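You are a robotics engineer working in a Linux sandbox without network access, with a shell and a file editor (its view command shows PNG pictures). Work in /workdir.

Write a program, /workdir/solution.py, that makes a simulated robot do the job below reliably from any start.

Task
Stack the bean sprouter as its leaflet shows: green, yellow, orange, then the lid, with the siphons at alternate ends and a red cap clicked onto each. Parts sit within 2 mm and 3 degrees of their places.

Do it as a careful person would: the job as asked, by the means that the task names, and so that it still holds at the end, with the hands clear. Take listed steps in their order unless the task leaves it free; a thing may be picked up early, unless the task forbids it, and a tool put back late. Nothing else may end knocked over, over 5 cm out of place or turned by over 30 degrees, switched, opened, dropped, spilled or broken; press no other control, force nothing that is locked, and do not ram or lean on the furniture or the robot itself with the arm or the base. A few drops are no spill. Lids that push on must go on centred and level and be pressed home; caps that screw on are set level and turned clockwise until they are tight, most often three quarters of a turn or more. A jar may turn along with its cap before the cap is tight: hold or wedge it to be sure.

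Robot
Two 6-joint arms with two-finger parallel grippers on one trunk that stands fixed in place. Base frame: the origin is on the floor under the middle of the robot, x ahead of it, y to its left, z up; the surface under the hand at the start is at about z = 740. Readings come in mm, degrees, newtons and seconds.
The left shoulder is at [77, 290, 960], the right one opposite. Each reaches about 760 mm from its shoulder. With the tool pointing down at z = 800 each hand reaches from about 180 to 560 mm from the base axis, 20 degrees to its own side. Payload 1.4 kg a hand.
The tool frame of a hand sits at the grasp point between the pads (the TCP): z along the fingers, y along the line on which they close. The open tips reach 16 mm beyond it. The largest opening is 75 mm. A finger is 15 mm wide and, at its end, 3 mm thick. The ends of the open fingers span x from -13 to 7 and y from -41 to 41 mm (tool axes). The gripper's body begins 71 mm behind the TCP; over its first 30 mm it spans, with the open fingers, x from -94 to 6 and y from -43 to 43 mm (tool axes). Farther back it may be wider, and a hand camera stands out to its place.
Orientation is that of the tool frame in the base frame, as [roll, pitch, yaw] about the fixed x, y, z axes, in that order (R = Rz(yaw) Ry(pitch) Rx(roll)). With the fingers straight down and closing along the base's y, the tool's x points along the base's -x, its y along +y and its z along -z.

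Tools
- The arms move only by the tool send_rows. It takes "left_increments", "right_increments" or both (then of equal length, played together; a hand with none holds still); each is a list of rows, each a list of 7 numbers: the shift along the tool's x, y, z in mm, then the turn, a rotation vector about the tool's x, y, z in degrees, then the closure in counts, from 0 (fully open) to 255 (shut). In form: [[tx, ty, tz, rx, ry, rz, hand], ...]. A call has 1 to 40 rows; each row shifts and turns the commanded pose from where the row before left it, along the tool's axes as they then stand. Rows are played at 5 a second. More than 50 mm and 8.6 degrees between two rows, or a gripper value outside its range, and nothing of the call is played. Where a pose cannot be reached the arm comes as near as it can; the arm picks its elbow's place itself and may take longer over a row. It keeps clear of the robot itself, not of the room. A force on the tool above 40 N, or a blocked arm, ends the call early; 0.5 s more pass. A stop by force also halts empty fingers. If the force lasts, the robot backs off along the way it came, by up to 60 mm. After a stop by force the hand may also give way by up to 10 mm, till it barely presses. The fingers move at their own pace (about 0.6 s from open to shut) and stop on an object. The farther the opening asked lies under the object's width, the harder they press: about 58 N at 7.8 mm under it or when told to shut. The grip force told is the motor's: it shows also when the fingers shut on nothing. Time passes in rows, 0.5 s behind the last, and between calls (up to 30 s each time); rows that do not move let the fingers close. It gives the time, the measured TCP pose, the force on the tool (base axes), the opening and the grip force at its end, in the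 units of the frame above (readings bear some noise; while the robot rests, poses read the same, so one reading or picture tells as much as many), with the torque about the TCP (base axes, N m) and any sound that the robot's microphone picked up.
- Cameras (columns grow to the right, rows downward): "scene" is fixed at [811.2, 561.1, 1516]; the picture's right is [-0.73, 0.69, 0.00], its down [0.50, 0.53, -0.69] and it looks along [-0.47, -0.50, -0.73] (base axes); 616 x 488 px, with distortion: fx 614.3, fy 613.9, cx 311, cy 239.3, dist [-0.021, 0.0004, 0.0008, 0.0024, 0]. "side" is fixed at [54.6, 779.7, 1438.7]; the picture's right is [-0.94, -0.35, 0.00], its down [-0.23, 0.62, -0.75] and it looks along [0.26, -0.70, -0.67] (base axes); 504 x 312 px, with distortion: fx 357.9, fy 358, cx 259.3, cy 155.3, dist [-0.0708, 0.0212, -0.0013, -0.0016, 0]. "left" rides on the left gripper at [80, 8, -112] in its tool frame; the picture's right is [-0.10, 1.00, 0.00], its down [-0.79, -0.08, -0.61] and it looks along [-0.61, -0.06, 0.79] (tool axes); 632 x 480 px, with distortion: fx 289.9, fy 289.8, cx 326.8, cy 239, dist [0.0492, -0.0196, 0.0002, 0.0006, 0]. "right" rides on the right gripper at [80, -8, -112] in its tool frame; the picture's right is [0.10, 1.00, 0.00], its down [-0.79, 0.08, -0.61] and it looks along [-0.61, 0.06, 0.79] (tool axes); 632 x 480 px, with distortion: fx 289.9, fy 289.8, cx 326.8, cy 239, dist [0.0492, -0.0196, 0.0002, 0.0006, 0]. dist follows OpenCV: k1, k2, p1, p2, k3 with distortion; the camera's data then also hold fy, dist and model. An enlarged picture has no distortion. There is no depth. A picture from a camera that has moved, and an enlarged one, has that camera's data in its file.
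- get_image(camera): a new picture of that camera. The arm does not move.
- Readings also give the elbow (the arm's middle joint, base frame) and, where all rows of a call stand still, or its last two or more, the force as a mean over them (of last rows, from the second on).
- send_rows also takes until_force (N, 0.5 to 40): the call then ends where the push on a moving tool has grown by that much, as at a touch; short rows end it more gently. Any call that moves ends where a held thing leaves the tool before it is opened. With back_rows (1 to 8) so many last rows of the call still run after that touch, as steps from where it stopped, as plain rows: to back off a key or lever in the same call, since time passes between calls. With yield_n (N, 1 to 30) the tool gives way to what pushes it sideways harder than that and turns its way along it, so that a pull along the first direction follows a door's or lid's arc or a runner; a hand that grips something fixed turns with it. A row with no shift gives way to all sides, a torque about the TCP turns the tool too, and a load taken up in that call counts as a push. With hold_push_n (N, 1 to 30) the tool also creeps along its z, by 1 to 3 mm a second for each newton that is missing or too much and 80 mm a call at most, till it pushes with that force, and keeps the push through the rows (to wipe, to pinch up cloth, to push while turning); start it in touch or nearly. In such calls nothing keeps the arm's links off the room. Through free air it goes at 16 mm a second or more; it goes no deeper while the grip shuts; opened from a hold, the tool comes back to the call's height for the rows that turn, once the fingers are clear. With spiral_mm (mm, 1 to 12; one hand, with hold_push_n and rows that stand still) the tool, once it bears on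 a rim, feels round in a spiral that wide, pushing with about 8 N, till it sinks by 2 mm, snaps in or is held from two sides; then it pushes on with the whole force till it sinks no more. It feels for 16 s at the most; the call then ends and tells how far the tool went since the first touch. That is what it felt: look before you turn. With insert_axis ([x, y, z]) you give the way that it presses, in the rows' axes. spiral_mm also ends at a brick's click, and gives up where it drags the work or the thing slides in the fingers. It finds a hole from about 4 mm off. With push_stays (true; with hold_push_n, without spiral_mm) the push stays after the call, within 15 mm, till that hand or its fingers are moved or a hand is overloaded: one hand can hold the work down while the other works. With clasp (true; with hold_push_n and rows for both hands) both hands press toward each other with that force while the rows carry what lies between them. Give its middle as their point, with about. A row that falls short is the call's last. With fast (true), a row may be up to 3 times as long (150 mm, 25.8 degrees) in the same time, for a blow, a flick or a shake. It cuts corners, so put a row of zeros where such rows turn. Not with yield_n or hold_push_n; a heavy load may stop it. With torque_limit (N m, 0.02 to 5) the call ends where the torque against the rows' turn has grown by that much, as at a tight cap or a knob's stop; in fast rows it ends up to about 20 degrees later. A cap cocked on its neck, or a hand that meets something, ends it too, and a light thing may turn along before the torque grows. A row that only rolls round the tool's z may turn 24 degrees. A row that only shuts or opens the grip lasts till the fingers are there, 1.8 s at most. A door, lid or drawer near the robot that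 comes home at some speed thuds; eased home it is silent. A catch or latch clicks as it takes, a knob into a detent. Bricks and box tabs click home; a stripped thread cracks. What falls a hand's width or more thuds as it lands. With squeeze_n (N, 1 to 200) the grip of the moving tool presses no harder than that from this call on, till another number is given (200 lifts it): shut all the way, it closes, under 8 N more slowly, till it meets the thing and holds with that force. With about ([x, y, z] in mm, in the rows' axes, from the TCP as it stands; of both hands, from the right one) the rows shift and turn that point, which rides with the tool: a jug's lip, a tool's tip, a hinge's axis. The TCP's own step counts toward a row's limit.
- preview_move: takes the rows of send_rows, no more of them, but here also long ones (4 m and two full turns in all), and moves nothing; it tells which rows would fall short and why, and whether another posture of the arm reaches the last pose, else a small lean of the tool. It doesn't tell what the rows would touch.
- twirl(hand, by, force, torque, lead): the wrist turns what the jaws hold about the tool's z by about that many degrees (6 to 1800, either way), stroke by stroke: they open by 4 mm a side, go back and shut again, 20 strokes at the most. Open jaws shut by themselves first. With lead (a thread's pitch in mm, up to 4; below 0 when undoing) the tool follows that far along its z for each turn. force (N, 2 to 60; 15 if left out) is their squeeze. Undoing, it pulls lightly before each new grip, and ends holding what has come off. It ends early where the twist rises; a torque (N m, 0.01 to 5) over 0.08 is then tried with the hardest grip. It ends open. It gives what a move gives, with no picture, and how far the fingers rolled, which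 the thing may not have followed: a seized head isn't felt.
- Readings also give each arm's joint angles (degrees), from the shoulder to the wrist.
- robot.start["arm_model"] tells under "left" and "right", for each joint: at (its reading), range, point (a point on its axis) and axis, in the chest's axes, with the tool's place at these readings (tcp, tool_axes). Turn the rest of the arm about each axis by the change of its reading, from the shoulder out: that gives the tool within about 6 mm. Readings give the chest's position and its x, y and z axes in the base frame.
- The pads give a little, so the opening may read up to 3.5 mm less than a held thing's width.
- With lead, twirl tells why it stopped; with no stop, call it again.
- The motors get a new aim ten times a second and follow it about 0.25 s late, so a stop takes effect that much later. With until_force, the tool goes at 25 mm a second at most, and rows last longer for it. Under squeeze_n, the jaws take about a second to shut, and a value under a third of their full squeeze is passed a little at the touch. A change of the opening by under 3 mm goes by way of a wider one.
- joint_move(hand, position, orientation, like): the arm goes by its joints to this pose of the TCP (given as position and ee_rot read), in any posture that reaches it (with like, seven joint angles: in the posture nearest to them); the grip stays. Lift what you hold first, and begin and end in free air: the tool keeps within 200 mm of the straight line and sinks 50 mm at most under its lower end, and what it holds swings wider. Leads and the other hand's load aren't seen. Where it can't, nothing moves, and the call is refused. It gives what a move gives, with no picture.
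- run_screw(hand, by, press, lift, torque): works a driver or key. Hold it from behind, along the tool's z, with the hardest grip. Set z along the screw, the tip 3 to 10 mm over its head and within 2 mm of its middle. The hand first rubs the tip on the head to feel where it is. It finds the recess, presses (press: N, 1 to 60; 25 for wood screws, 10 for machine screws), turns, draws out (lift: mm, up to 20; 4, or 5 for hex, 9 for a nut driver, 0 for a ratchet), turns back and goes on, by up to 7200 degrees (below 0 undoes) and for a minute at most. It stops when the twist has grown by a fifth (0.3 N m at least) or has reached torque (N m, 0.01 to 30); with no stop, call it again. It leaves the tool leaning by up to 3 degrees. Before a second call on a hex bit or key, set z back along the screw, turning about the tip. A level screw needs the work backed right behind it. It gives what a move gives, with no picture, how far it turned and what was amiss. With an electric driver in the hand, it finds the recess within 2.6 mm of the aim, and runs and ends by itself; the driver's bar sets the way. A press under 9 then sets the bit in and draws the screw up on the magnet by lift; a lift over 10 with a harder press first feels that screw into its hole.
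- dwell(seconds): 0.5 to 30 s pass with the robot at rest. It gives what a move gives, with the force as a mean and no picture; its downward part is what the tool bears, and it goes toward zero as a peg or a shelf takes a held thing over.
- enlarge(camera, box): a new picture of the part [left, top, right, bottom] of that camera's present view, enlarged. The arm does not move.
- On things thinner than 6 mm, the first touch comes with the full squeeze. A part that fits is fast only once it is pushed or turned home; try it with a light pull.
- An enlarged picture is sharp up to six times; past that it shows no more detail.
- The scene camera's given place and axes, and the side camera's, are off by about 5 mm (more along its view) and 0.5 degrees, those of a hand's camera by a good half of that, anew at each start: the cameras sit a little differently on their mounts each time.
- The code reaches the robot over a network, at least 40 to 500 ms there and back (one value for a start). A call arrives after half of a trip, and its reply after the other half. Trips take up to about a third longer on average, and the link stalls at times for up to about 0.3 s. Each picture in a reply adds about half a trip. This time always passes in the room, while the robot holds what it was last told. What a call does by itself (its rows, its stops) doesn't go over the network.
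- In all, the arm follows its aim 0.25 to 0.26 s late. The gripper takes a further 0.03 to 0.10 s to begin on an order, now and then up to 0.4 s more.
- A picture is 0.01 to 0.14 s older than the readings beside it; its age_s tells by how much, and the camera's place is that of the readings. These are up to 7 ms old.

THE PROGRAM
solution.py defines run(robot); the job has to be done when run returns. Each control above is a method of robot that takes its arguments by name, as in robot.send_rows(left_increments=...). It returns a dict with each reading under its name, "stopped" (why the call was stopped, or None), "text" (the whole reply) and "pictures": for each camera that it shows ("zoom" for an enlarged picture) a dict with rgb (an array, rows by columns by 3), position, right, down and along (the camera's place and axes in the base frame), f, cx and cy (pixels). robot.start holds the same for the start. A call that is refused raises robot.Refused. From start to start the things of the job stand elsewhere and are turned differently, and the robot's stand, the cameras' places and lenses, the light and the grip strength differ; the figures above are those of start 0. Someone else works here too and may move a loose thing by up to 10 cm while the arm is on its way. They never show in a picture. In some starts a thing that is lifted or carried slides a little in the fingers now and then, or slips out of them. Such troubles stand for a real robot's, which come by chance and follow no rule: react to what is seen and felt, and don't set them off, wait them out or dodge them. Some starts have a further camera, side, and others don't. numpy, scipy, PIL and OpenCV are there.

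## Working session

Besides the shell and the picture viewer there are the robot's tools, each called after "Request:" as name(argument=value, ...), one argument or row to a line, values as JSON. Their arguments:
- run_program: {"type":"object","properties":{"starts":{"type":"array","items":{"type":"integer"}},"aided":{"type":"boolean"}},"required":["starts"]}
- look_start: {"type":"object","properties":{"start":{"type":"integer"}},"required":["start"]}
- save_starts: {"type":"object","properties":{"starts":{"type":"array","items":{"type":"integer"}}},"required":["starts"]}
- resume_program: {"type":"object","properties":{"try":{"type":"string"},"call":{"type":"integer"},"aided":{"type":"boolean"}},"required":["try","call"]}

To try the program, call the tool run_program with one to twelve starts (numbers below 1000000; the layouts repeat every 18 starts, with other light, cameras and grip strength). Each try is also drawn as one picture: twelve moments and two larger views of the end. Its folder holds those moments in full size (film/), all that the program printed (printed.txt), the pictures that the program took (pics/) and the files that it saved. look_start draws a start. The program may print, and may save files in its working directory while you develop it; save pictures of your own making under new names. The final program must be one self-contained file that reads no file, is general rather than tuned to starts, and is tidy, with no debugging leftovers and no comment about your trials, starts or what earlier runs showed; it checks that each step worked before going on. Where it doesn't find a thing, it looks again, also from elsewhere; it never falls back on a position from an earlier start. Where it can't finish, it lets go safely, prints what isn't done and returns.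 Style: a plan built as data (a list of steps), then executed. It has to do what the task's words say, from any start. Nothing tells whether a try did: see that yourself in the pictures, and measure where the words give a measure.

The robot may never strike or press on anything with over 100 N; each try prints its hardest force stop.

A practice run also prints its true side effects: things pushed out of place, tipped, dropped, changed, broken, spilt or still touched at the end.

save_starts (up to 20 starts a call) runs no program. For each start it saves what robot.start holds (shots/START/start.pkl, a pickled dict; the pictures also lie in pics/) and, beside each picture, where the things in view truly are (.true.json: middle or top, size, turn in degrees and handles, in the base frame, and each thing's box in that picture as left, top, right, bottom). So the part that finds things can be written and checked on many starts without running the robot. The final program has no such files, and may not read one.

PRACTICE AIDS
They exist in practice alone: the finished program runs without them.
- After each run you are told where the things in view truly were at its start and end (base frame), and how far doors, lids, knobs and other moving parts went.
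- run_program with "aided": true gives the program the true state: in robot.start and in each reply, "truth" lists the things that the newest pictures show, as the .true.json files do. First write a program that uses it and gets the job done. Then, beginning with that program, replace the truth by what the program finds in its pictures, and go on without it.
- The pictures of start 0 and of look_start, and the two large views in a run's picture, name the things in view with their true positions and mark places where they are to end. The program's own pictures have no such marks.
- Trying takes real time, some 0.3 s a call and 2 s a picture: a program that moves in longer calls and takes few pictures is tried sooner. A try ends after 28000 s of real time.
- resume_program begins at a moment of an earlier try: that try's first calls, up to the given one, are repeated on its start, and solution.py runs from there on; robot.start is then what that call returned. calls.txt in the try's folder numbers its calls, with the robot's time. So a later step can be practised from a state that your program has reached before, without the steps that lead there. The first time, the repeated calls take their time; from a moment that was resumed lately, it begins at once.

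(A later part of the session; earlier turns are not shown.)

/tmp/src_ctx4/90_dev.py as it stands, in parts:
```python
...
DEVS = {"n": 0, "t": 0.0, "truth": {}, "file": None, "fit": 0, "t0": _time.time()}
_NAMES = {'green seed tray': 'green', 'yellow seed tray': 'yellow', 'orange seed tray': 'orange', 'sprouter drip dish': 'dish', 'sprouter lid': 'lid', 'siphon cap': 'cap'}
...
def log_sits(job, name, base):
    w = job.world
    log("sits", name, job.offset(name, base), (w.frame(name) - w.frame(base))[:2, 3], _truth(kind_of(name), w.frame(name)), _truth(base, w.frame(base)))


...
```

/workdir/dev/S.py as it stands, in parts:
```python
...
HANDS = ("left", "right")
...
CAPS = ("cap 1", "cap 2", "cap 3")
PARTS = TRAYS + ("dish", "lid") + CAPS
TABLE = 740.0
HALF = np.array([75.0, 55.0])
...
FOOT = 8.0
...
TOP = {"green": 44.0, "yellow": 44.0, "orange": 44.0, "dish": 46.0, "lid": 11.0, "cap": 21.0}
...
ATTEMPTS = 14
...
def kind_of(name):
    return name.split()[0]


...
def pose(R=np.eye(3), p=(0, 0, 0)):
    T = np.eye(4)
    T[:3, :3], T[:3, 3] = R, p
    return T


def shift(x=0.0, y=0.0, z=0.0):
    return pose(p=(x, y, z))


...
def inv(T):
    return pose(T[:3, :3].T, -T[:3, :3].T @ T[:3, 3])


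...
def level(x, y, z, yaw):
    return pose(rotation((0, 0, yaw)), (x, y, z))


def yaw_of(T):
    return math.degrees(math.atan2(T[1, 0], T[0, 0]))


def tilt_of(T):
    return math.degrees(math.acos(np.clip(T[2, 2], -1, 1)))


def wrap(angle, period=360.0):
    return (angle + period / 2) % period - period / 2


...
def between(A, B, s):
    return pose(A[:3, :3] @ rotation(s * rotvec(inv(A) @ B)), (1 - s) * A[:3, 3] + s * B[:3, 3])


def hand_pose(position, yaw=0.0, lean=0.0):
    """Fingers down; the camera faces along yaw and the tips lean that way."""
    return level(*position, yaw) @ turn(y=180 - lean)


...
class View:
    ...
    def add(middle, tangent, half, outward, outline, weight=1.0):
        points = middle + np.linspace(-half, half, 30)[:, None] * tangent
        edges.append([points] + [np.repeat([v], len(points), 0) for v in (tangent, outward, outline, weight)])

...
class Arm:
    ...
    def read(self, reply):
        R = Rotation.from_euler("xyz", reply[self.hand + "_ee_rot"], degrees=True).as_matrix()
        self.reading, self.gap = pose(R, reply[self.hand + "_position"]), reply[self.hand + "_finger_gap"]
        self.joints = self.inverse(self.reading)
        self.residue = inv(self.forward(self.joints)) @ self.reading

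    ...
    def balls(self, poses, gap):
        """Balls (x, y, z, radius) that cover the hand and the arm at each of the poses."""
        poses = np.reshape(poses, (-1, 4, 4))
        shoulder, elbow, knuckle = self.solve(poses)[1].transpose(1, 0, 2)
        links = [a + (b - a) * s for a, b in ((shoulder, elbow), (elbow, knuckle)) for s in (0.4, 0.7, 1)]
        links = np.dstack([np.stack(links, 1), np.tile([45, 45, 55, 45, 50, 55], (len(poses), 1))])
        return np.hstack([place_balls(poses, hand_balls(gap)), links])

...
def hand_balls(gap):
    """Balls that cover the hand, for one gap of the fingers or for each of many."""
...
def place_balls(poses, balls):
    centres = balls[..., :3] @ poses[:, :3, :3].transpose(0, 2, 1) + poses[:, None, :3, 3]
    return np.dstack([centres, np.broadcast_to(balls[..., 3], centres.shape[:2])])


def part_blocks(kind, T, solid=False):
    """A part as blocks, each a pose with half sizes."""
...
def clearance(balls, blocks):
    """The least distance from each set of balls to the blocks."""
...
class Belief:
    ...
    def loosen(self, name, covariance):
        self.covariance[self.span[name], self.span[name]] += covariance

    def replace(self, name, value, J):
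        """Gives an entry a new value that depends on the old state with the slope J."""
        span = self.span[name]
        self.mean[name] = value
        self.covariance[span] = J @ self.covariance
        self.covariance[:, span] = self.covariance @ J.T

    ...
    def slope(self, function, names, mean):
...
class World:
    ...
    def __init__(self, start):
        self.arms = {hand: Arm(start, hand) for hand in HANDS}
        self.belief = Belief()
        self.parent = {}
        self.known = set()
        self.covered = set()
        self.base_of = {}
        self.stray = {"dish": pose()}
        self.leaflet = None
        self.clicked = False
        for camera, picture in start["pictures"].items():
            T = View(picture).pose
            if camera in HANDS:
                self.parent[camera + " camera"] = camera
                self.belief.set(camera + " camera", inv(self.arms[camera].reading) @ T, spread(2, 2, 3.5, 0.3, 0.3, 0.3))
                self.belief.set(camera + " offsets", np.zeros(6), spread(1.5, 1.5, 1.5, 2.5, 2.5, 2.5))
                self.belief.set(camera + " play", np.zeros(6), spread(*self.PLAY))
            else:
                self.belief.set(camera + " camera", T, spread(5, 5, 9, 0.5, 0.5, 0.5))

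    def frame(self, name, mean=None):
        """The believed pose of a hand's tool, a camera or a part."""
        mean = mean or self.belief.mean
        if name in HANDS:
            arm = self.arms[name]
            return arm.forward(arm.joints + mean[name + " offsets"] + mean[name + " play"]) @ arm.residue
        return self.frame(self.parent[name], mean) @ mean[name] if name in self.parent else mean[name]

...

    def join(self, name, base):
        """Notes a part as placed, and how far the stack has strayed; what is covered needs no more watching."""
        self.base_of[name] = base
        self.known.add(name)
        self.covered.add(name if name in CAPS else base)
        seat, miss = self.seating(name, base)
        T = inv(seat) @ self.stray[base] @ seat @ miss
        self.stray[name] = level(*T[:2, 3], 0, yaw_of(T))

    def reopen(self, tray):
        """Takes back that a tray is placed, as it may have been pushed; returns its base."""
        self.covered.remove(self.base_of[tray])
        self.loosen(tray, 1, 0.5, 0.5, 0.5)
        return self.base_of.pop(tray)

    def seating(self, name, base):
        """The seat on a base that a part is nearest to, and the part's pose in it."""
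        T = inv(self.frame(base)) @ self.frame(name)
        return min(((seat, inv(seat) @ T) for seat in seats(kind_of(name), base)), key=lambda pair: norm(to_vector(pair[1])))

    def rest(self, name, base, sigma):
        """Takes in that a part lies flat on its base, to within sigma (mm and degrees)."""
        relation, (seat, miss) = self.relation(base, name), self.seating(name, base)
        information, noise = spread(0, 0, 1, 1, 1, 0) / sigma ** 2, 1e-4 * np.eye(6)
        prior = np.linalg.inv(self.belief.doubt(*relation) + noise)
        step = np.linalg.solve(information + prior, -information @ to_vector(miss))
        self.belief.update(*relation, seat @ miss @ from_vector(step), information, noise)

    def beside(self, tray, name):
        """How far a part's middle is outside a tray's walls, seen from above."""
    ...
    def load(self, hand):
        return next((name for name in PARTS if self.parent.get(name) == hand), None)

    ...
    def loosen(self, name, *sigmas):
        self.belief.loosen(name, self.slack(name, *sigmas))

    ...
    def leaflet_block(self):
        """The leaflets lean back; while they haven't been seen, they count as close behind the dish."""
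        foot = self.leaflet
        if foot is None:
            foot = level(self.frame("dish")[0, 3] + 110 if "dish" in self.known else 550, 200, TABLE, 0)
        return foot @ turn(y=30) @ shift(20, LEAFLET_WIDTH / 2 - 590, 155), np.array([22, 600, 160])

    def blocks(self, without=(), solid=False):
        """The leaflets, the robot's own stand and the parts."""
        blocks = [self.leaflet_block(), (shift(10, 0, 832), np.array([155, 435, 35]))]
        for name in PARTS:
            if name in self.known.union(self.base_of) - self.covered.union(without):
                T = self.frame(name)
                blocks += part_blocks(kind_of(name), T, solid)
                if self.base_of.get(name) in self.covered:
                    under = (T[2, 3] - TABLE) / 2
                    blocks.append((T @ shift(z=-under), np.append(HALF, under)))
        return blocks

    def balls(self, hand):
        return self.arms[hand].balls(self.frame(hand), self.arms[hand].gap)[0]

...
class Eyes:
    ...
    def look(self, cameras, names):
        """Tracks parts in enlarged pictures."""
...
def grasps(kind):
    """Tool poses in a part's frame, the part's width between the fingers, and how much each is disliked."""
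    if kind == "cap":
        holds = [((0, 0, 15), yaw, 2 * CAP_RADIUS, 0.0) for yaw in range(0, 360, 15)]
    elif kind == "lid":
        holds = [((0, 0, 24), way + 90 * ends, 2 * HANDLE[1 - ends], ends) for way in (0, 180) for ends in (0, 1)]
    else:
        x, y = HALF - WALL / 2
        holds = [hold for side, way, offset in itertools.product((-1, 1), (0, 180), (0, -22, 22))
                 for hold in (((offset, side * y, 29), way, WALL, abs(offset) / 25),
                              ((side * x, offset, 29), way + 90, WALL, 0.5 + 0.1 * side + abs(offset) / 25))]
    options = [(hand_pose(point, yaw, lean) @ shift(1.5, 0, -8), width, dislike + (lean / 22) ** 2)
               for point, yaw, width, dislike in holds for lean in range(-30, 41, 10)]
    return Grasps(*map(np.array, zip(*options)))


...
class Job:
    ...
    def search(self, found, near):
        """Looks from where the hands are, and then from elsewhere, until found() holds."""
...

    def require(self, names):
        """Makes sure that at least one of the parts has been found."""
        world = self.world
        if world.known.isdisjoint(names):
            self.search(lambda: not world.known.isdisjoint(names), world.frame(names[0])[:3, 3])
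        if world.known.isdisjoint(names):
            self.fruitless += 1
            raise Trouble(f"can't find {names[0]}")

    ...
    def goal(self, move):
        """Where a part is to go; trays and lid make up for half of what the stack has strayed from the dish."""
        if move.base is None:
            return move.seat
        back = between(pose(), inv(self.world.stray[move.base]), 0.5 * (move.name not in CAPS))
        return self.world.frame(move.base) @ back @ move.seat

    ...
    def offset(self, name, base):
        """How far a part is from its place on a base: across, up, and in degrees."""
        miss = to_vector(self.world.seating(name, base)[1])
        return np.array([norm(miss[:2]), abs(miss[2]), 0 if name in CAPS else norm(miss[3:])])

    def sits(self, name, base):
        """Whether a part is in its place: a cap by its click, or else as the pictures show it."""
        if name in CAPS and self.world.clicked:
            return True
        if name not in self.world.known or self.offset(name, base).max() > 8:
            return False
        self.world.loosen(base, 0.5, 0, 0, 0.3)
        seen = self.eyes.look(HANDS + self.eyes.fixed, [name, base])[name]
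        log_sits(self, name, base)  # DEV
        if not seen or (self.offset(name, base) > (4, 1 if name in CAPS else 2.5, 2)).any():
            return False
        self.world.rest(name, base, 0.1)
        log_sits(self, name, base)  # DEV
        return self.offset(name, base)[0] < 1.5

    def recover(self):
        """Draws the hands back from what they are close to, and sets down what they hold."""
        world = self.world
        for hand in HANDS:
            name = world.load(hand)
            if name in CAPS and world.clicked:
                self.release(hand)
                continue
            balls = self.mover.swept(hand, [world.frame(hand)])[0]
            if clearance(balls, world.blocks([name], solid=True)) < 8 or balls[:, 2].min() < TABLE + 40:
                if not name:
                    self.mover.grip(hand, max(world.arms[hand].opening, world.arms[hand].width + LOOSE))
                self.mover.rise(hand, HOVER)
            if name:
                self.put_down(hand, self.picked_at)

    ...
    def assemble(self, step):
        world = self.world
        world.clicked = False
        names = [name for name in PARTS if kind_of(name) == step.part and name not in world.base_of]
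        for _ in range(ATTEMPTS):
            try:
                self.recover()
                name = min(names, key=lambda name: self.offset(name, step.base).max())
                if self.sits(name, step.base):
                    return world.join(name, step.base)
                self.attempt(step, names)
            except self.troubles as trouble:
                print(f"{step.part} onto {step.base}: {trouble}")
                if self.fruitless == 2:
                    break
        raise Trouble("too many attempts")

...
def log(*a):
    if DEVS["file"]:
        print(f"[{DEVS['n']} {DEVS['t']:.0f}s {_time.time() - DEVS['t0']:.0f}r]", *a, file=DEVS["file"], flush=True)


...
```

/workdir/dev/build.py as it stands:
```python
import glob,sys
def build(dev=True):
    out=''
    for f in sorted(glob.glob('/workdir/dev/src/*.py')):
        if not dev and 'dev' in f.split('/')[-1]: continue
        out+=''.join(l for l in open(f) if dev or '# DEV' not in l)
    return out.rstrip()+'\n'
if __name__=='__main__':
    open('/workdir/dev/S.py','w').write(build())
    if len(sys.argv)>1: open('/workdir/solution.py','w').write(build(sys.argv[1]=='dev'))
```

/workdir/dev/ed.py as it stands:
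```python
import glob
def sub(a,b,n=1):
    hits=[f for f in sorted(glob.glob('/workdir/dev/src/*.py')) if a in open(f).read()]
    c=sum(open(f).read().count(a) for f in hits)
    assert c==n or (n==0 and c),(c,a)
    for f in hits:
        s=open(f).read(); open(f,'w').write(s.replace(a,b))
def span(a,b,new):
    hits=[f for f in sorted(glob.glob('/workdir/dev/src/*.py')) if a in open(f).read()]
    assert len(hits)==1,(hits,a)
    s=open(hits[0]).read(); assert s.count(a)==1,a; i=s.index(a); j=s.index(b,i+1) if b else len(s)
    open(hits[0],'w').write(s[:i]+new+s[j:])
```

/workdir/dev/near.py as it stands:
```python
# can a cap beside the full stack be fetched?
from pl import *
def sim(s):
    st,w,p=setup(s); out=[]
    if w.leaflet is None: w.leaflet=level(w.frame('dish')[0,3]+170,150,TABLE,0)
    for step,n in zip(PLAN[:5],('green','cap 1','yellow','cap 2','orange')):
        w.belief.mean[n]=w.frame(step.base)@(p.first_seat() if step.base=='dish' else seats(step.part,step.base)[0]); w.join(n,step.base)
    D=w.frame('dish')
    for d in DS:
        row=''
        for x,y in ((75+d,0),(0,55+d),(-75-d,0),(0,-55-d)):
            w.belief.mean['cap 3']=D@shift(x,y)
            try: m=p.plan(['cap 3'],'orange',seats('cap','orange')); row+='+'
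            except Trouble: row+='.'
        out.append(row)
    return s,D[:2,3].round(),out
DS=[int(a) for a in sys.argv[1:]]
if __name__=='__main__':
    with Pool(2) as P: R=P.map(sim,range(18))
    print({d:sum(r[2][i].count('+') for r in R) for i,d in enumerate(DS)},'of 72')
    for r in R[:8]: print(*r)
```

```bash
cd /workdir/dev && python3 - <<'EOF'
from pl import *
g=grasps('cap')
for d in (10,15,20,25,30):
    bl=[(shift(d+75,0,77),np.array([75,55,77.]))]; tb=[(shift(z=-106),np.array([2e3,2e3,100]))]
    B=place_balls(g.poses,hand_balls(38)); r=clearance(B,bl); t=clearance(B,tb)
    i=np.argmax(np.minimum(r,t)); print(d,'best',r[i].round(1),t[i].round(1),'lean',round(180-tilt_of(g.poses[i])),'n ok',(np.minimum(r,t)>2).sum(), 'wall only',r.max().round(1))
for l in range(8): print(l*10-30,clearance(place_balls(g.poses[l:l+1],hand_balls(38)),tb).round(1),end=' ')
EOF
grep -h "cap sup" ../runs/0{19,20,21,22,23,24,25}_*/log.txt | wc -l
```

```text
10 best -7.7 11.9 lean 30 n ok 0 wall only -7.7
15 best -7.2 11.9 lean 30 n ok 0 wall only -7.2
20 best -4.5 11.9 lean 30 n ok 0 wall only -4.5
25 best -1.6 11.9 lean 30 n ok 0 wall only -1.6
30 best 2.1 11.9 lean 30 n ok 2 wall only 2.1
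-30 [11.9] -20 [12.1] -10 [12.5] 0 [13.] 10 [12.3] 20 [11.8] 30 [11.4] 40 [11.3] 3907
```

```bash
cd /workdir/dev && python3 - <<'EOF'
from ed import *
span('    def require(self, names):','        if world.known.isdisjoint(names):\n            self.fruitless',
'''    def require(self, names):
        """Searches for those of the parts that are missing; at least one has to be known."""
        world = self.world
        missing = [name for name in names if name not in world.known]
        if missing:
            self.search(lambda: world.known.issuperset(names), world.frame(missing[0])[:3, 3])
''')
sub('''               for point, yaw, width, dislike in holds for lean in range(-30, 41, 10)]''','''               for point, yaw, width, dislike in holds for lean in leans]''')
sub('''    options = [(hand_pose(point, yaw, lean) @ shift(1.5''','''    leans = range(-40, 51, 10) if kind == "cap" else range(-30, 41, 10)
    options = [(hand_pose(point, yaw, lean) @ shift(1.5''')
EOF
python3 build.py; (python3 near.py 15 20 25 > /tmp/near.txt &) ; cat rel.py; python3 rel.py 25; for r in 25_17 23_6; do W=200 ./lg $r | grep sits | awk 'NR%2==0' | cut -c1-170; done
```

```text
import sys,re,glob,numpy as np
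np.set_printoptions(precision=2,suppress=True)
E={}
for f in [f for r in sys.argv[1:] for f in glob.glob(f'/workdir/runs/{int(r):03d}_*/log.txt')]:
    L=open(f).read().split('\n'); cur=None
    for i,l in enumerate(L):
        if ' MOVE ' in l: cur=l.split('MOVE ')[1].split()[0]; cur=cur if cur in('cap','lid','green') else 'tray'
        if '] sits' in l and '] sits' in L[i-1]:
            e=[np.array(x.split(),float) for x in re.findall(r'err \[([^]]*)\]',l)]
            if len(e)==2: E.setdefault('sits '+cur,[]).append(e[0]-e[1])
        m=re.search(r'\] (miss|enter) .*relerr \[([^]]*)\]',l)
        if m and 'nan' not in l: E.setdefault(m[1]+' '+cur,[]).append(np.array(m[2].split(),float))
for k in sorted(E):
    a=np.array(E[k]); print(k,len(a),'mean',a.mean(0),'rms',np.sqrt((a**2).mean(0)),'max',np.abs(a).max(0))
enter cap 17 mean [-0.25  0.01  0.29] rms [0.63 0.79 0.66] max [1.4 1.8 1. ]
enter green 8 mean [-0.2   0.06  1.11] rms [0.58 0.36 1.13] max [1.1 0.7 1.4]
enter lid 5 mean [0.36 0.12 1.1 ] rms [0.43 0.55 1.11] max [0.7 0.9 1.3]
enter tray 20 mean [0.   0.08 0.7 ] rms [0.55 0.48 1.11] max [0.9 0.9 4.1]
miss cap 27 mean [-0.26 -0.09  0.71] rms [0.48 0.48 0.81] max [1.1 1.6 1.3]
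miss green 17 mean [-0.21  0.14  0.86] rms [0.56 0.4  0.94] max [1.1 1.1 1.7]
miss lid 8 mean [ 0.21 -0.11  0.82] rms [0.61 0.47 0.95] max [1.1 1.  1.9]
miss tray 42 mean [-0.01  0.04  0.85] rms [0.53 0.75 1.55] max [1.9 3.2 5.7]
sits cap 17 mean [0.07 0.06 0.05] rms [0.42 0.44 0.09] max [0.8 0.7 0.2]
sits green 7 mean [0.01 0.33 0.11] rms [0.46 0.7  0.13] max [0.9 1.7 0.2]
sits lid 5 mean [0.56 0.26 0.16] rms [0.93 0.77 0.17] max [1.3 1.  0.2]
sits tray 12 mean [0.28 0.11 0.03] rms [0.52 0.42 0.05] max [0.9 0.8 0.1]
175 sits green [1.8 0 0.5] [-0.9 1.7] true [384 -4 800] -63 tilt 0 err [-1.4 2.3 -0.3] true [384 -4 763] -63 tilt 0 err [-0.5 0.6 -0.3]
222 sits green [0.2 0.2 0.1] [-0.2 -0.3] true [384 -5 800] -64 tilt 0 err [-1.7 0.2 -0.2] true [384 -4 763] -63 tilt 0 err [-1.5 -0.5 -0.4]
282 sits green [0.8 0.1 0.1] [-0.1 -0.9] true [384 -5 800] -63 tilt 0 err [-2 0.1 -0.1] true [384 -4 763] -63 tilt 0 err [-2 0.1 -0.2]
346 sits yellow [0.4 0.1 0] [0.2 0.3] true [383 -4 836] 117 tilt 0 err [-0.7 -1.3 0.4] true [383 -4 800] -63 tilt 0 err [-0.9 -1.6 0.3]
419 sits yellow [0.3 0 0.1] [-0.1 0.3] true [383 -3 836] 117 tilt 0 err [-1.7 -2.9 0.3] true [383 -4 800] -63 tilt 0 err [-1.6 -2.2 0.3]
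489 sits orange [0.6 0.1 0.1] [0.2 0.4] true [383 -3 872] -63 tilt 0 err [-1.1 -3.1 0.5] true [383 -3 836] 117 tilt 0 err [-1.3 -3.5 0.4]
551 sits orange [0.3 0.1 0.1] [-0.1 0.2] true [383 -3 872] -63 tilt 0 err [-1.6 -3.5 0.5] true [383 -3 836] 117 tilt 0 err [-1.6 -3.7 0.4]
604 sits lid [0.9 0.2 0.1] [0.2 0.8] true [381 -3 902] 117 tilt 0 err [-0.6 -3.2 0.8] true [382 -3 872] -63 tilt 0 err [-1.7 -4.1 0.6]
91 sits green [0.2 0 0.1] [0.1 0] true [533 99 800] 21 tilt 0 err [8.3 0.8 0.1] true [533 99 763] -159 tilt 0 err [8.2 0.8 0]
213 sits yellow [0.8 0 0.1] [0.3 0.6] true [535 99 836] -159 tilt 0 err [9.3 -1.8 -0.1] true [534 99 800] 21 tilt 0 err [10.1 -2.4 -0.1]
335 sits orange [0.6 0.1 0.1] [-0.7 -0.3] true [534 99 872] 22 tilt 0 err [8.5 -3.1 0.1] true [534 99 836] -158 tilt 0 err [9.2 -2.8 0]
508 sits lid [0.4 0 0] [0.1 -0.4] true [535 97 902] -158 tilt 0 err [8.3 -2.7 0.3] true [534 98 872] 22 tilt 0 err [9.2 -3.3 0.2]
```

```bash
cd /workdir/dev && W=200 ./lg 25_17 598 610 'rows' | cut -c1-150 | tail -22; python3 - <<'EOF'
import pickle,glob,re
n=max(int(re.findall(r'(\d+)\.pkl',f)[0]) for f in glob.glob('/workdir/runs/025_start17/fits/*.pkl'))
A=pickle.load(open(f'/workdir/runs/025_start17/fits/{n}.pkl','rb'))
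print(n,A[0]['camera'],A[0]['size'],A[0]['focal'])
for t in A[4][:4]: print(t)
EOF
head -c 500 ../shots/0/pics/000_scene.true.json
```

```text
598 fit#1154 side lid sup 0.98 seen 0.62 sur 1.3 sc 2.1 d [-0.5 0.5 0.8 -0.3 0 0.1] true [382 -3 902] 117 tilt 0 err [-2.2 -4.2 2.2]
598 fit#1155 left orange sup 0.84 seen 0.40 sur 0.2 sc 2.7 d [0 0 0.1 0 0 0] true [383 -3 872] -63 tilt 0 err [-2.3 -4.1 0.6]
598 fit#1156 left orange sup 0.87 seen 0.40 sur 0.4 sc 2.7 d [0 -0.1 -0.1 -0.2 0 0] true [383 -3 872] -63 tilt 0 err [-2.3 -4.2 0.4]
598 fit#1157 scene orange sup 0.76 seen 0.15 sur 0.2 sc 2.2 d [-0.1 0.1 0 0 0 0] true [383 -3 872] -63 tilt 0 err [-2.3 -4 0.5]
598 fit#1158 side orange sup 0.72 seen 0.58 sur 0.6 sc 2.1 d [0.5 -0.8 0.2 -0.2 0.1 0.9] true [383 -3 872] -63 tilt 0 err [-2.7 -4.9 0.8]
598 enter [0.7 0.2 1.3 -0.1 0 0.2] relerr [0.5 0.6 1.3]
604 fit#1159 left lid sup 0.99 seen 0.80 sur 0.5 sc 2.7 d [0 -0.4 -0.7 0.3 0.1 -0.3] true [381 -3 902] 117 tilt 0 err [-0.3 -3.2 1.1]
604 fit#1160 left orange sup 0.74 seen 0.45 sur 0.4 sc 2.7 d [-0.3 -0.4 0.2 0 0 0] true [382 -3 872] -63 tilt 0 err [-1.8 -4 0.7]
604 fit#1161 right lid sup 0.99 seen 0.76 sur 0.8 sc 2.4 d [0.6 1.8 0.1 0.3 0 0.2] true [381 -3 902] 117 tilt 0 err [-2.3 -3.5 1.4]
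604 fit#1162 scene lid sup 0.95 seen 0.33 sur 0.8 sc 2.3 d [-0.2 0.2 -0.6 0 0 0] true [381 -3 902] 117 tilt 0 err [-1 -3.6 0.9]
604 fit#1163 scene orange sup 0.51 seen 0.35 sur 0.4 sc 2.2 d [-0.1 -0.3 1.3 0 0 0] true [382 -3 872] -63 tilt 0 err [-1.7 -4.4 1.8]
604 fit#1164 side lid sup 0.86 seen 0.67 sur 0.9 sc 2.2 d [-0.3 0.3 0.4 -0.1 -0.1 0.1] true [381 -3 902] 117 tilt 0 err [-1.3 -4.1 2]
604 fit#1165 side orange sup 0.74 seen 0.50 sur 1.4 sc 2.1 d [0 -0.8 0.1 0 0 0] true [382 -3 872] -63 tilt 0 err [-2 -4.7 0.7]
604 fit#1166 left orange sup 0.78 seen 0.40 sur 0.2 sc 2.7 d [0 -0.1 0.2 0 0 0] true [382 -3 872] -63 tilt 0 err [-1.8 -4.3 0.7]
604 fit#1167 left orange sup 0.78 seen 0.40 sur 0.2 sc 2.7 d [0 -0.1 0.1 -0.1 -0.1 -0.1] true [382 -3 872] -63 tilt 0 err [-1.8 -4.3 0.7]
604 fit#1168 scene orange sup 0.67 seen 0.22 sur 0.3 sc 2.2 d [0.1 0 -0.1 0.1 0 -0.1] true [382 -3 872] -63 tilt 0 err [-1.7 -4.3 0.4]
604 fit#1169 side orange sup 0.81 seen 0.50 sur 0.4 sc 2.1 d [0.1 -0.4 -0.1 0.1 -0.1 0] true [382 -3 872] -63 tilt 0 err [-2 -4.5 0.4]
604 sits lid [0.8 1.2 0.2] [-0.4 0.6] true [381 -3 902] 117 tilt 0 err [-1.1 -3.6 1.7] true [382 -3 872] -63 tilt 0 err [-1.7 -4.2 0.5]
604 sits lid [0.9 0.2 0.1] [0.2 0.8] true [381 -3 902] 117 tilt 0 err [-0.6 -3.2 0.8] true [382 -3 872] -63 tilt 0 err [-1.7 -4.1 0.6]
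604 watch left 142 dist 365 elev 0.66 frame 0.0
606 watch right 74 dist 263 elev 0.78 frame 0.0
609 PRINT The sprouter is stacked.
1169 side [504 313] [1958.6 1958.6]
{'name': 'sprouter drip dish', 'centre': [384.0, -4.0, 763.0], 'size': [150.0, 110.0, 46.0], 'yaw': -63.0, 'tilt': 0, 'foot_top_z': [740.0, 786.0]}
{'name': 'green seed tray', 'centre': [383.0, -4.0, 800.0], 'size': [150.0, 110.0, 44.0], 'yaw': -63.0, 'tilt': 0, 'foot_top_z': [778.0, 822.0]}
{'name': 'yellow seed tray', 'centre': [383.0, -3.0, 836.0], 'size': [150.0, 110.0, 44.0], 'yaw': 117.0, 'tilt': 0, 'foot_top_z': [814.0, 858.0]}
{'name': 'orange seed tray', 'centre': [382.0, -3.0, 872.0], 'size': [150.0, 110.0, 44.0], 'yaw': -63.0, 'tilt': 0, 'foot_top_z': [850.0, 894.0]}
{"time_s": 0.0, "things": [{"name": "sprouter drip dish", "centre": [411.0, 46.0, 763.0], "size": [150.0, 110.0, 46.0], "yaw": 89.0, "tilt": 0, "foot_top_z": [740.0, 786.0], "box": [213, 224, 326, 327]}, {"name": "green seed tray", "centre": [313.0, 353.0, 762.0], "size": [150.0, 110.0, 44.0], "yaw": 70.0, "tilt": 0, "foot_top_z": [740.0, 784.0], "box": [401, 296, 526, 416]}, {"name": "yellow seed tray", "centre": [489.0, -167.0, 762.0], "size": [150.0, 110.0, 44.0], "yaw": 112.0, "tilt": 0, "fo
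```

```bash
cd /workdir/dev && cat /tmp/near.txt; cat > rel.py <<'EOF'
import sys,re,glob,numpy as np
np.set_printoptions(precision=2,suppress=True)
E={}
for f in [f for r in sys.argv[1:] for f in glob.glob(f'/workdir/runs/{int(r):03d}_*/log.txt')]:
    L=open(f).read().split('\n'); cur=None
    for i,l in enumerate(L):
        if ' MOVE ' in l: cur=l.split('MOVE ')[1].split()[0]; cur=cur if cur in('cap','lid','green') else 'tray'
        if '] sits' in l:
            e=[np.array(x.split(),float) for x in re.findall(r'err \[([^]]*)\]',l)]
            if len(e)==2: E.setdefault('sits '+cur+(' after' if '] sits' in L[i-1] else ' before'),[]).append(e[0]-e[1])
        m=re.search(r'\] (miss|enter) .*relerr \[([^]]*)\]',l)
        if m and 'nan' not in l: E.setdefault(m[1]+' '+cur,[]).append(np.array(m[2].split(),float))
        if '] stack' in l:
            for n,e in re.findall(r'(\w+) \[[^]]*\] t\[[^]]*\] e\[([^]]*)\]',l):
                if 'nan' not in e: E.setdefault('stack '+n,[]).append(np.array(e.split(),float))
for k in sorted(E):
    a=np.array(E[k]); print(k,len(a),'mean',a.mean(0),'rms',np.sqrt((a**2).mean(0)),'max',np.abs(a).max(0))
EOF
python3 rel.py 22 23 24 25 | grep sits
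```

```text
sits cap after 21 mean [0.09 0.01 0.05] rms [0.42 0.43 0.08] max [0.8 0.7 0.2]
sits cap before 21 mean [ 0.05 -0.    0.31] rms [0.41 0.42 0.46] max [0.8 0.7 0.8]
sits green after 19 mean [0.03 0.04 0.1 ] rms [0.64 0.54 0.12] max [2.  1.7 0.2]
sits green before 19 mean [-0.06 -0.02  0.94] rms [0.55 0.42 0.97] max [1.4 1.1 1.4]
sits lid after 11 mean [0.18 0.18 0.15] rms [0.74 0.58 0.15] max [1.3 1.  0.2]
sits lid before 11 mean [-0.    0.07  0.85] rms [0.65 0.48 0.88] max [1.  0.9 1.2]
sits tray after 32 mean [0.07 0.15 0.03] rms [0.54 0.45 0.06] max [1.  1.1 0.1]
sits tray before 33 mean [0.08 0.4  0.02] rms [0.6  1.82 1.42] max [ 1.8 10.2  7.8]
```

```bash
cd /workdir/dev && cat /tmp/near.txt; python3 - <<'EOF'
from ed import *
span('    def join(self, name, base):','    def seating(self',
'''    def join(self, name, base):
        """Notes a part as placed, and where the dish lies under it; what is covered needs no more watching."""
        self.base_of[name] = base
        self.known.add(name)
        self.covered.add(name if name in CAPS else base)
        self.plumb[name] = self.dish_under(name)

    def dish_under(self, name):
        T = inv(self.frame(name)) @ self.frame("dish")
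        return level(*T[:2, 3], 0, wrap(yaw_of(T), 180))

    def restack(self, name):
        """Expects each tier about under the one above it, as all may have been pushed; returns them, top first."""
        if name not in self.base_of:
            return [name]
        base, mean = self.base_of[name], self.belief.mean
        down = inv(self.seating(name, base)[0])
        self.belief.replace(base, mean[name] @ down, self.belief.slope(lambda state: state[name] @ down, [name], mean))
        self.loosen(base, 1.2, 0, 0, 0.7)
        return [name] + self.restack(base)

    def reopen(self, tray):
        """Takes back that a tray is placed; returns its base."""
        self.restack(tray)
        self.covered.remove(self.base_of[tray])
        self.loosen(tray, 1, 0.5, 0.5, 0.5)
        return self.base_of.pop(tray)

''')
sub('self.stray = {"dish": pose()}','self.plumb = {"dish": pose()}')
sub('back = between(pose(), inv(self.world.stray[move.base]), 0.5 * (move.name not in CAPS))','back = between(pose(), self.world.plumb[move.base], 0.5 * (move.name not in CAPS))')
span('''        blocks = [self.leaflet_block(), (shift(10''','    def balls(self, hand):',
'''        blocks = [self.leaflet_block(), (shift(10, 0, 832), np.array([155, 435, 35]))]
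        bottom = max([TABLE] + [self.frame(name)[2, 3] + TOP[name] - FOOT for name in self.covered.intersection(without)])
        for name in PARTS:
            if name in self.known.union(self.base_of) - self.covered.union(without):
                T = self.frame(name)
                blocks += part_blocks(kind_of(name), T, solid)
                if self.base_of.get(name) in self.covered:
                    under = abs(T[2, 3] - bottom) / 2
                    blocks.append((T @ shift(z=-under), np.append(HALF, under)))
        return blocks

''')
span('    def sits(self, name, base):','    def recover(self):',
'''    def sits(self, name, base, tolerance):
        """Whether a part is in its place: a cap by its click, or else as the pictures show it."""
        world = self.world
        if name in CAPS and world.clicked:
            return True
        if name not in world.known or self.offset(name, base).max() > 8:
            return False
        world.loosen(base, 0.5, 0, 0, 0.3)
        seen = self.eyes.look(HANDS + self.eyes.fixed, [name, base])[name]
        log_sits(self, name, base)  # DEV
        if not seen or (self.offset(name, base) > ((1.5, 1, 2) if name in CAPS else (4, 2.5, 2))).any():
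            return False
        return name in CAPS or self.misalignment(name, base) < tolerance

    def misalignment(self, name, base):
        """Looks at the whole stack: how far is its top part beside the one below, or beside the dish?"""
        world = self.world
        world.rest(name, base, 0.1)
        for tier in (name, base):
            world.loosen(tier, 0.5, 0, 0, 0.3)
        self.eyes.look(HANDS + self.eyes.fixed, [name] + world.restack(base))
        log_sits(self, name, base)  # DEV
        log_stack(self, name, base)  # DEV
        return max(self.offset(name, base)[0], norm(world.dish_under(name)[:2, 3]))

''')
sub('''        for _ in range(ATTEMPTS):
            try:''','''        for count in range(ATTEMPTS):
            try:''')
sub('if self.sits(name, step.base):','if self.sits(name, step.base, min(1.2 + 0.1 * count, 1.8)):')
open('src/90_dev.py','a').write('''

def log_stack(job, name, base):
    w = job.world
    t = {_NAMES.get(t['name']): np.array(t['centre'][:2]) for t in DEVS["truth"] or []}
    out = []
    for n in [n for n in w.base_of if n not in CAPS] + [name]:
        b = (w.frame("dish")[:3, :3] @ ((inv(w.frame("dish")) @ w.frame(n))[:3, 3] * (1, 1, 0)))[:2]
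        true = t[n] - t["dish"] if n in t and "dish" in t else np.full(2, np.nan)
        out.append(f"{n} {b} t{true} e{b - true}")
    log("stack", *out)
''')
EOF
sed -i 's/|leaflet|loosened|watch/|leaflet|loosened|watch|route|stack /' sm
python3 build.py dev
```

```text
(no output)
```

```bash
sleep 120; cat /tmp/near.txt; pgrep -f near.py | wc -l
```

```text
3
```

Request:
run_program(
  starts=[11,0,1,2],
  aided=true,
)

```text
start 11: the program ran to its end; ended at 905 s after 709 calls; force stops 0; side effects: none; picture: runs/026_start11/film.png
truly, at the start (base frame, mm): sprouter drip dish middle [549.0, 211.0, 763.0], turned 63.0 degrees; green seed tray middle [419.0, 474.0, 762.0], turned 15.0 degrees; yellow seed tray middle [614.0, -81.0, 762.0], turned -161.0 degrees; orange seed tray middle [661.0, 430.0, 762.0], turned -179.0 degrees; sprouter lid middle [423.0, -85.0, 756.0], turned -118.0 degrees; siphon cap middle [395.0, 242.0, 750.0], turned 94.0 degrees; siphon cap middle [469.0, 69.0, 750.0], turned -60.0 degrees; siphon cap middle [430.0, 164.0, 750.0], turned -159.0 degrees; cone disc middle [414.0, -275.0, 771.0], turned -90.0 degrees; cone disc middle [504.0, -275.0, 771.0], turned -90.0 degrees; cone disc middle [414.0, -370.0, 771.0], turned -90.0 degrees; cone disc middle [504.0, -370.0, 771.0], turned -90.0 degrees; red sealing ring middle [604.0, -270.0, 761.0], turned -90.0 degrees
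truly, at the end (base frame, mm): sprouter drip dish middle [549.0, 211.0, 763.0], turned 63.0 degrees; green seed tray middle [549.0, 211.0, 800.0], turned -117.0 degrees; yellow seed tray middle [549.0, 211.0, 836.0], turned 63.0 degrees; orange seed tray middle [548.0, 211.0, 872.0], turned -117.0 degrees; sprouter lid middle [548.0, 210.0, 902.0], turned -116.0 degrees; siphon cap middle [529.0, 173.0, 873.0], turned 96.0 degrees; siphon cap middle [568.0, 248.0, 837.0], turned -43.0 degrees; siphon cap middle [530.0, 173.0, 801.0], turned 123.0 degrees; sprouter leaflet middle [826.0, 116.0, 873.0], turned -92.0 degrees; cone disc middle [414.0, -275.0, 771.0], turned -90.0 degrees; cone disc middle [504.0, -275.0, 771.0], turned -90.0 degrees
green onto dish: green not seen where expected
cap onto green: cap 1 has left the fingers
lid onto orange: lid has left the fingers
The sprouter is stacked.

start 0: the program ran to its end; ended at 495 s after 483 calls; force stops 0; side effects: none; picture: runs/026_start0/film.png
truly, at the start (base frame, mm): sprouter drip dish middle [411.0, 46.0, 763.0], turned 89.0 degrees; green seed tray middle [313.0, 353.0, 762.0], turned 70.0 degrees; yellow seed tray middle [489.0, -167.0, 762.0], turned 112.0 degrees; orange seed tray middle [542.0, 311.0, 762.0], turned -121.0 degrees; sprouter lid middle [301.0, -152.0, 756.0], turned 134.0 degrees; siphon cap middle [316.0, 200.0, 750.0], turned -49.0 degrees; siphon cap middle [266.0, 156.0, 750.0], turned 11.0 degrees; siphon cap middle [253.0, 108.0, 750.0], turned 77.0 degrees; cone disc middle [264.0, -375.0, 771.0], turned -90.0 degrees; cone disc middle [354.0, -375.0, 771.0], turned -90.0 degrees; red sealing ring middle [454.0, -370.0, 761.0], turned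 -90.0 degrees; cone disc middle [264.0, -470.0, 771.0], turned -90.0 degrees; cone disc middle [354.0, -470.0, 771.0], turned -90.0 degrees; sprouter leaflet middle [690.0, -30.0, 873.0], turned -91.0 degrees; drying board middle [364.0, -470.0, 760.0], turned -90.0 degrees; drum hood middle [454.0, -470.0, 777.0], turned -90.0 degrees
truly, at the end (base frame, mm): sprouter drip dish middle [412.0, 46.0, 763.0], turned 89.0 degrees; green seed tray middle [412.0, 45.0, 800.0], turned -91.0 degrees; yellow seed tray middle [413.0, 45.0, 836.0], turned 89.0 degrees; orange seed tray middle [412.0, 45.0, 872.0], turned -91.0 degrees; sprouter lid middle [412.0, 45.0, 902.0], turned 89.0 degrees; siphon cap middle [412.0, 3.0, 801.0], turned 10.0 degrees; siphon cap middle [413.0, 87.0, 837.0], turned -153.0 degrees; siphon cap middle [412.0, 3.0, 873.0], turned 62.0 degrees; sprouter leaflet middle [690.0, -30.0, 873.0], turned -91.0 degrees; cone disc middle [264.0, -375.0, 771.0], turned -90.0 degrees; cone disc middle [354.0, -375.0, 771.0], turned -90.0 degrees; red sealing ring middle [454.0, -370.0, 761.0], turned -90.0 degrees
orange onto yellow: orange has left the fingers
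cap onto orange: cap 1 has moved
The sprouter is stacked.

start 1: the program crashed; ended at 881 s after 695 calls; force stops 0; side effects: none; picture: runs/026_start1/film.png
truly, at the start (base frame, mm): sprouter drip dish middle [476.0, -39.0, 763.0], turned -167.0 degrees; green seed tray middle [293.0, 165.0, 762.0], turned -97.0 degrees; yellow seed tray middle [440.0, -337.0, 762.0], turned 178.0 degrees; orange seed tray middle [485.0, 204.0, 762.0], turned 108.0 degrees; sprouter lid middle [307.0, -167.0, 756.0], turned -95.0 degrees; siphon cap middle [235.0, 60.0, 750.0], turned -2.0 degrees; siphon cap middle [248.0, -13.0, 750.0], turned 37.0 degrees; siphon cap middle [323.0, 7.0, 750.0], turned -93.0 degrees; cone disc middle [264.0, -475.0, 771.0], turned -90.0 degrees; cone disc middle [354.0, -475.0, 771.0], turned -90.0 degrees; red sealing ring middle [454.0, -470.0, 761.0], turned -90.0 degrees; cone disc middle [264.0, -570.0, 771.0], turned -90.0 degrees; cone disc middle [354.0, -570.0, 771.0], turned -90.0 degrees; drying board middle [364.0, -570.0, 760.0], turned -90.0 degrees; drum hood middle [454.0, -570.0, 777.0], turned -90.0 degrees; white parting disc middle [354.0, -665.0, 781.0], turned -90.0 degrees
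truly, at the end (base frame, mm): sprouter drip dish middle [476.0, -39.0, 763.0], turned -167.0 degrees; green seed tray middle [477.0, -39.0, 800.0], turned 13.0 degrees; yellow seed tray middle [477.0, -40.0, 836.0], turned -167.0 degrees; orange seed tray middle [477.0, -40.0, 872.0], turned 13.0 degrees; sprouter lid middle [477.0, -41.0, 902.0], turned -167.0 degrees; siphon cap middle [518.0, -31.0, 873.0], turned -65.0 degrees; siphon cap middle [436.0, -50.0, 837.0], turned -56.0 degrees; siphon cap middle [518.0, -30.0, 801.0], turned -125.0 degrees; sprouter leaflet middle [695.0, -36.0, 873.0], turned -96.0 degrees
Traceback (most recent call last):
  File "solution.py", line 1861, in run
    job.perform(remaining[0])
    ~~~~~~~~~~~^^^^^^^^^^^^^^
  File "solution.py", line 1820, in perform
    self.assemble(step)
    ~~~~~~~~~~~~~^^^^^^
  File "solution.py", line 1834, in assemble
    self.attempt(step, names)
    ~~~~~~~~~~~~^^^^^^^^^^^^^
  File "solution.py", line 1801, in attempt
    self.execute(move)
    ~~~~~~~~~~~~^^^^^^
  File "solution.py", line 1808, in execute
    self.pick(move)
    ~~~~~~~~~^^^^^^
  File "solution.py", line 1612, in pick
    self.expect([hand], [name])
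    ~~~~~~~~~~~^^^^^^^^^^^^^^^^
  File "solution.py", line 1585, in expect
    first = self.eyes.look(cameras, names)
  File "solution.py", line 1061, in look
    view = self.take(camera, np.vstack([self.around(name) for name in boxes]))
  File "solution.py", line 959, in take
    reply = self.robot.enlarge(camera=camera, box=[int(value) for value in (*corner, *(corner + size))])
  File "solution.py", line 1903, in call
    raise RuntimeError("dev abort")
RuntimeError: dev abort

start 2: the program ran to its end; ended at 786 s after 738 calls; force stops 0; side effects: none; picture: runs/026_start2/film.png
truly, at the start (base frame, mm): sprouter drip dish middle [550.0, 112.0, 763.0], turned 176.0 degrees; green seed tray middle [401.0, 333.0, 762.0], turned 97.0 degrees; yellow seed tray middle [622.0, -164.0, 762.0], turned -5.0 degrees; orange seed tray middle [565.0, 273.0, 762.0], turned 82.0 degrees; sprouter lid middle [446.0, -177.0, 756.0], turned -91.0 degrees; siphon cap middle [434.0, 48.0, 750.0], turned 173.0 degrees; siphon cap middle [351.0, 177.0, 750.0], turned 21.0 degrees; siphon cap middle [462.0, -5.0, 750.0], turned -63.0 degrees; cone disc middle [364.0, -375.0, 771.0], turned -90.0 degrees; cone disc middle [454.0, -375.0, 771.0], turned -90.0 degrees; red sealing ring middle [554.0, -370.0, 761.0], turned -90.0 degrees; cone disc middle [364.0, -470.0, 771.0], turned -90.0 degrees; cone disc middle [454.0, -470.0, 771.0], turned -90.0 degrees; drying board middle [464.0, -470.0, 760.0], turned -90.0 degrees
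truly, at the end (base frame, mm): sprouter drip dish middle [549.0, 112.0, 763.0], turned 176.0 degrees; green seed tray middle [548.0, 111.0, 800.0], turned 176.0 degrees; yellow seed tray middle [549.0, 111.0, 836.0], turned -4.0 degrees; orange seed tray middle [550.0, 112.0, 872.0], turned 176.0 degrees; sprouter lid middle [550.0, 113.0, 902.0], turned 176.0 degrees; siphon cap middle [507.0, 114.0, 801.0], turned 4.0 degrees; siphon cap middle [508.0, 115.0, 873.0], turned 30.0 degrees; siphon cap middle [591.0, 108.0, 837.0], turned -52.0 degrees; sprouter leaflet middle [805.0, 164.0, 873.0], turned -78.0 degrees; cone disc middle [454.0, -375.0, 771.0], turned -90.0 degrees
The sprouter is stacked.
```

```bash
cd /workdir/dev; cat /tmp/near.txt | head -1; python3 rel.py 26 | grep -E 'sits|stack'; W=300 ./sm 26_1 26_2; W=200 ./lg 26_1 | grep stack | tail -5;  W=200 ./lg 26_2 | grep stack
```

```text
{15: 18, 20: 45, 25: 50} of 72
sits cap before 24 mean [-0.01  0.11  0.13] rms [0.42 0.45 0.29] max [0.8 0.9 1. ]
sits green before 8 mean [-0.16  0.06  0.59] rms [0.5  0.29 0.72] max [0.8 0.6 1.2]
sits lid before 14 mean [ 0.21 -0.14  0.66] rms [0.43 0.57 0.76] max [0.9 1.  1.3]
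sits tray before 24 mean [-0.27 -0.05  0.19] rms [0.54 0.47 0.24] max [1.5 0.9 0.4]
stack green 35 mean [-0.02 -0.07] rms [0.53 0.47] max [1.4 1. ]
stack lid 7 mean [ 0.64 -0.89] rms [0.68 1.3 ] max [1.  1.8]
stack orange 15 mean [ 0.13 -0.45] rms [0.53 0.68] max [1.1 1.2]
stack yellow 27 mean [-0.03 -0.27] rms [0.43 0.53] max [0.9 1.1]
== 26_1
29 MOVE green left cost 1.1 lean 10 (0.9 0.7) (-0.1 0.8) (-0.7 0) E[0.2 -0.1 0.8] S[0.3 0.9 0.3] S[0.3 0.2 0.2] 
88 MOVE cap 1 right cost 2.9 lean 20 (-0.6 0.5) (-0.7 0.3) E[-0.9 0 7.4] S[0.5 0.1 0.1] S[0.4 0 0.1] 
156 MOVE yellow right cost 1.1 lean 10 (-1.3 1.1) (0.1 0.3) E[-1 -0.8 0.5] (-0.4 1) (1.5 0.3) (-0.4 0.3) (0.5 0.3) E[-0.2 0.2 0.2] S[0.3 0.2 0.1] S[0.4 0.1 0.1] 
245 MOVE cap 2 right cost 1.6 lean 0 (-0.4 -0.4) E[-0.6 -0.3 7.1] S[0.1 0.1 0.1] S[0.1 0 0.1] 
306 MOVE orange left cost 2.2 lean 20 (-1.3 -1.1) (0.3 0.4) E[0.7 0 1.2] S[0.3 0.4 0.1] S[0.3 0.2 0.1] 
364 MOVE cap 3 right cost 3.1 lean 20 (-0.9 -0.4) (0.1 0) E[0.3 -0.4 7.5] S[0.6 0 0.1] S[0.7 0 0.1] 
438 MOVE lid right cost 1.6 lean 20 (-0.5 1.5) (0.1 0.4) E[0.7 0.4 0.6] (-0.7 0.7) (-0.3 -0.8) E[0.2 -0.5 1.6] S[0.9 1.2 0.3] S[1.3 0.2 0.3] 
514 MOVE lid right cost 1.8 lean 20 (-1.5 1.6) (0.2 0.9) (0.2 -0.1) E[0.2 -0.1 1.8] S[0.6 1.3 0.3] S[0.8 0.5 0.2] 
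568 MOVE lid right cost 1.8 lean 20 (-0.1 0.8) (0.2 -0.2) E[0.6 -0.1 1.7] S[0.9 0.9 0.1] S[1.2 0.2 0.1] 
618 MOVE lid right cost 1.8 lean 20 (-0.8 1.2) (0.2 0.7) E[1.2 0.7 0.8] (-0.8 1.4) (-0.4 0.3) E[0.3 -0.5 1.3] S[0.7 1.2 0.4] S[1.2 0.5 0.4] 
693 MOVE lid right cost 1.8 lean 20 

== 26_2
19 MOVE green left cost 1.7 lean 20 (1.3 1.7) (1.1 0.2) (-0.5 -0.1) E[-0.4 -0.4 1.2] S[0.5 1.2 0.2] S[0.6 0.2 0.2] 
77 MOVE cap 2 left cost 3 lean 0 (-0.1 -0.5) E[0.6 -1.2 8] S[0.7 1 0.2] S[0.9 0.2 0.1] 
136 MOVE yellow right cost 4.7 lean 40 (-0.1 1.4) (1 -0.1) (1 -0.3) (1 -1.6) (0.1 -0.6) E[1.2 0.3 2.7] (-0.1 -1.3) (-0.3 -0.8) E[0.5 0.7 0.1] S[0.9 0.3 0.1] S[0.4 0.1 0.4] 
232 MOVE yellow left cost 1.8 lean 10 (-0.2 -0.1) E[0.3 -0.3 0.2] S[0.5 0.2 0.3] S[0.6 0.1 0.3] 
281 MOVE cap 3 left cost 4.6 lean 30 (0.3 -0.4) E[-0.4 -0.4 8] S[0.9 0 0.1] S[1.1 0.1 0.1] 
344 MOVE yellow left cost 1.9 lean 10 (0.2 -1.4) (-0.4 -0.7) (-0.4 0.2) E[1 -0.1 0.4] (0.1 -0.6) (-0.2 -1) (-1.3 -0.2) E[-0.2 -0.2 0.2] S[0.7 0.2 0.4] S[0.8 0.2 0.1] 
431 MOVE yellow left cost 1.8 lean 10 (0.3 -0.2) E[-0.1 -0.5 0.8] S[1 0.4 0.1] S[1 0.2 0] 
473 MOVE yellow left cost 1.8 lean 10 (-0.5 -1) (0 0) E[0.7 -0.1 0.4] S[0.5 0.3 0.1] S[0.4 0.1 0] 
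523 MOVE orange left cost 3.1 lean 30 (-0.3 -0.5) E[-0.4 -0.1 1] S[0.9 0.3 0.1] S[0.9 0.1 0.2] 
577 MOVE cap 1 left cost 3.3 lean 20 (-1 -0.9) (-0.7 -0.1) E[-0.4 0.3 7.9] S[0.9 0.2 0.1] S[1 0.1 0.1] 
644 MOVE lid right cost 5.6 lean 0 
669 MOVE lid left cost 2.9 lean 30 (-0.1 0.4) E[0.9 0.1 0.9] (-0.6 -0.2) E[0.2 -0.5 0.7] S[1.2 0.7 0.2] S[1 0.7 0.2] 

435 stack green [0.4 -0.4] t[1 0] e[-0.6 -0.4] yellow [0.4 -0.6] t[1 0] e[-0.6 -0.6] orange [1.1 -0.8] t[1 0] e[0.1 -0.8]
507 stack green [0.7 -0.6] t[1 0] e[-0.3 -0.6] yellow [0.7 -0.9] t[1 0] e[-0.3 -0.9] orange [0.7 -1.2] t[1 0] e[-0.3 -1.2] lid [0.8 -2.5] t[0 -1] e[0.8 -1.5]
565 stack green [0.5 -0.6] t[1 0] e[-0.5 -0.6] yellow [0.7 -1.1] t[1 0] e[-0.3 -1.1] orange [0.7 -1.9] t[1 -1] e[-0.3 -0.9] lid [0.5 -2.7] t[0 -1] e[0.5 -1.7]
615 stack green [0.7 -1] t[1 0] e[-0.3 -1] yellow [0.8 -1.8] t[1 -1] e[-0.2 -0.8] orange [1.1 -2.7] t[1 -2] e[0.1 -0.7] lid [1.6 -3.8] t[1 -2] e[0.6 -1.8]
686 stack green [0.8 -0.9] t[1 0] e[-0.2 -0.9] yellow [0.9 -1.6] t[1 -1] e[-0.1 -0.6] orange [1.1 -2] t[1 -1] e[0.1 -1] lid [1.3 -3.3] t[1 -2] e[0.3 -1.3]
74 stack green [0.5 0.4] t[0 0] e[0.5 0.4]
133 stack green [0.5 0.7] t[0 0] e[0.5 0.7]
229 stack green [1.4 -0.8] t[0 0] e[1.4 -0.8] yellow [1.6 -0.5] t[1 0] e[0.6 -0.5]
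278 stack green [0.2 -0.5] t[0 0] e[0.2 -0.5] yellow [0.3 -1.1] t[0 -1] e[0.3 -0.1]
341 stack green [0.2 -0.3] t[0 0] e[0.2 -0.3] yellow [1 -1.1] t[1 -1] e[0 -0.1]
428 stack green [-0.6 -0.4] t[0 -1] e[-0.6 0.6] yellow [-1.1 -1.1] t[-1 -1] e[-0.1 -0.1]
470 stack green [-0.8 -0.4] t[0 -1] e[-0.8 0.6] yellow [-1.2 -1.3] t[-1 -1] e[-0.2 -0.3]
520 stack green [-0.6 -0.8] t[-1 -1] e[0.4 0.2] yellow [-0.3 -1.2] t[0 -1] e[-0.3 -0.2]
574 stack green [-0.9 -0.8] t[-1 -1] e[0.1 0.2] yellow [0 -1.1] t[0 -1] e[0 -0.1] orange [0.5 -0.6] t[1 0] e[-0.5 -0.6]
641 stack green [-0.7 -0.8] t[-1 -1] e[0.3 0.2] yellow [-0.1 -1.3] t[0 -1] e[-0.1 -0.3] orange [0.8 -1.1] t[1 0] e[-0.2 -1.1]
734 stack green [-0.8 -0.7] t[-1 -1] e[0.2 0.3] yellow [0.3 -0.7] t[0 -1] e[0.3 0.3] orange [1 -0.1] t[1 0] e[0 -0.1] lid [1.7 0.7] t[1 1] e[0.7 -0.3]
738 PRINT The sprouter is stacked.
```

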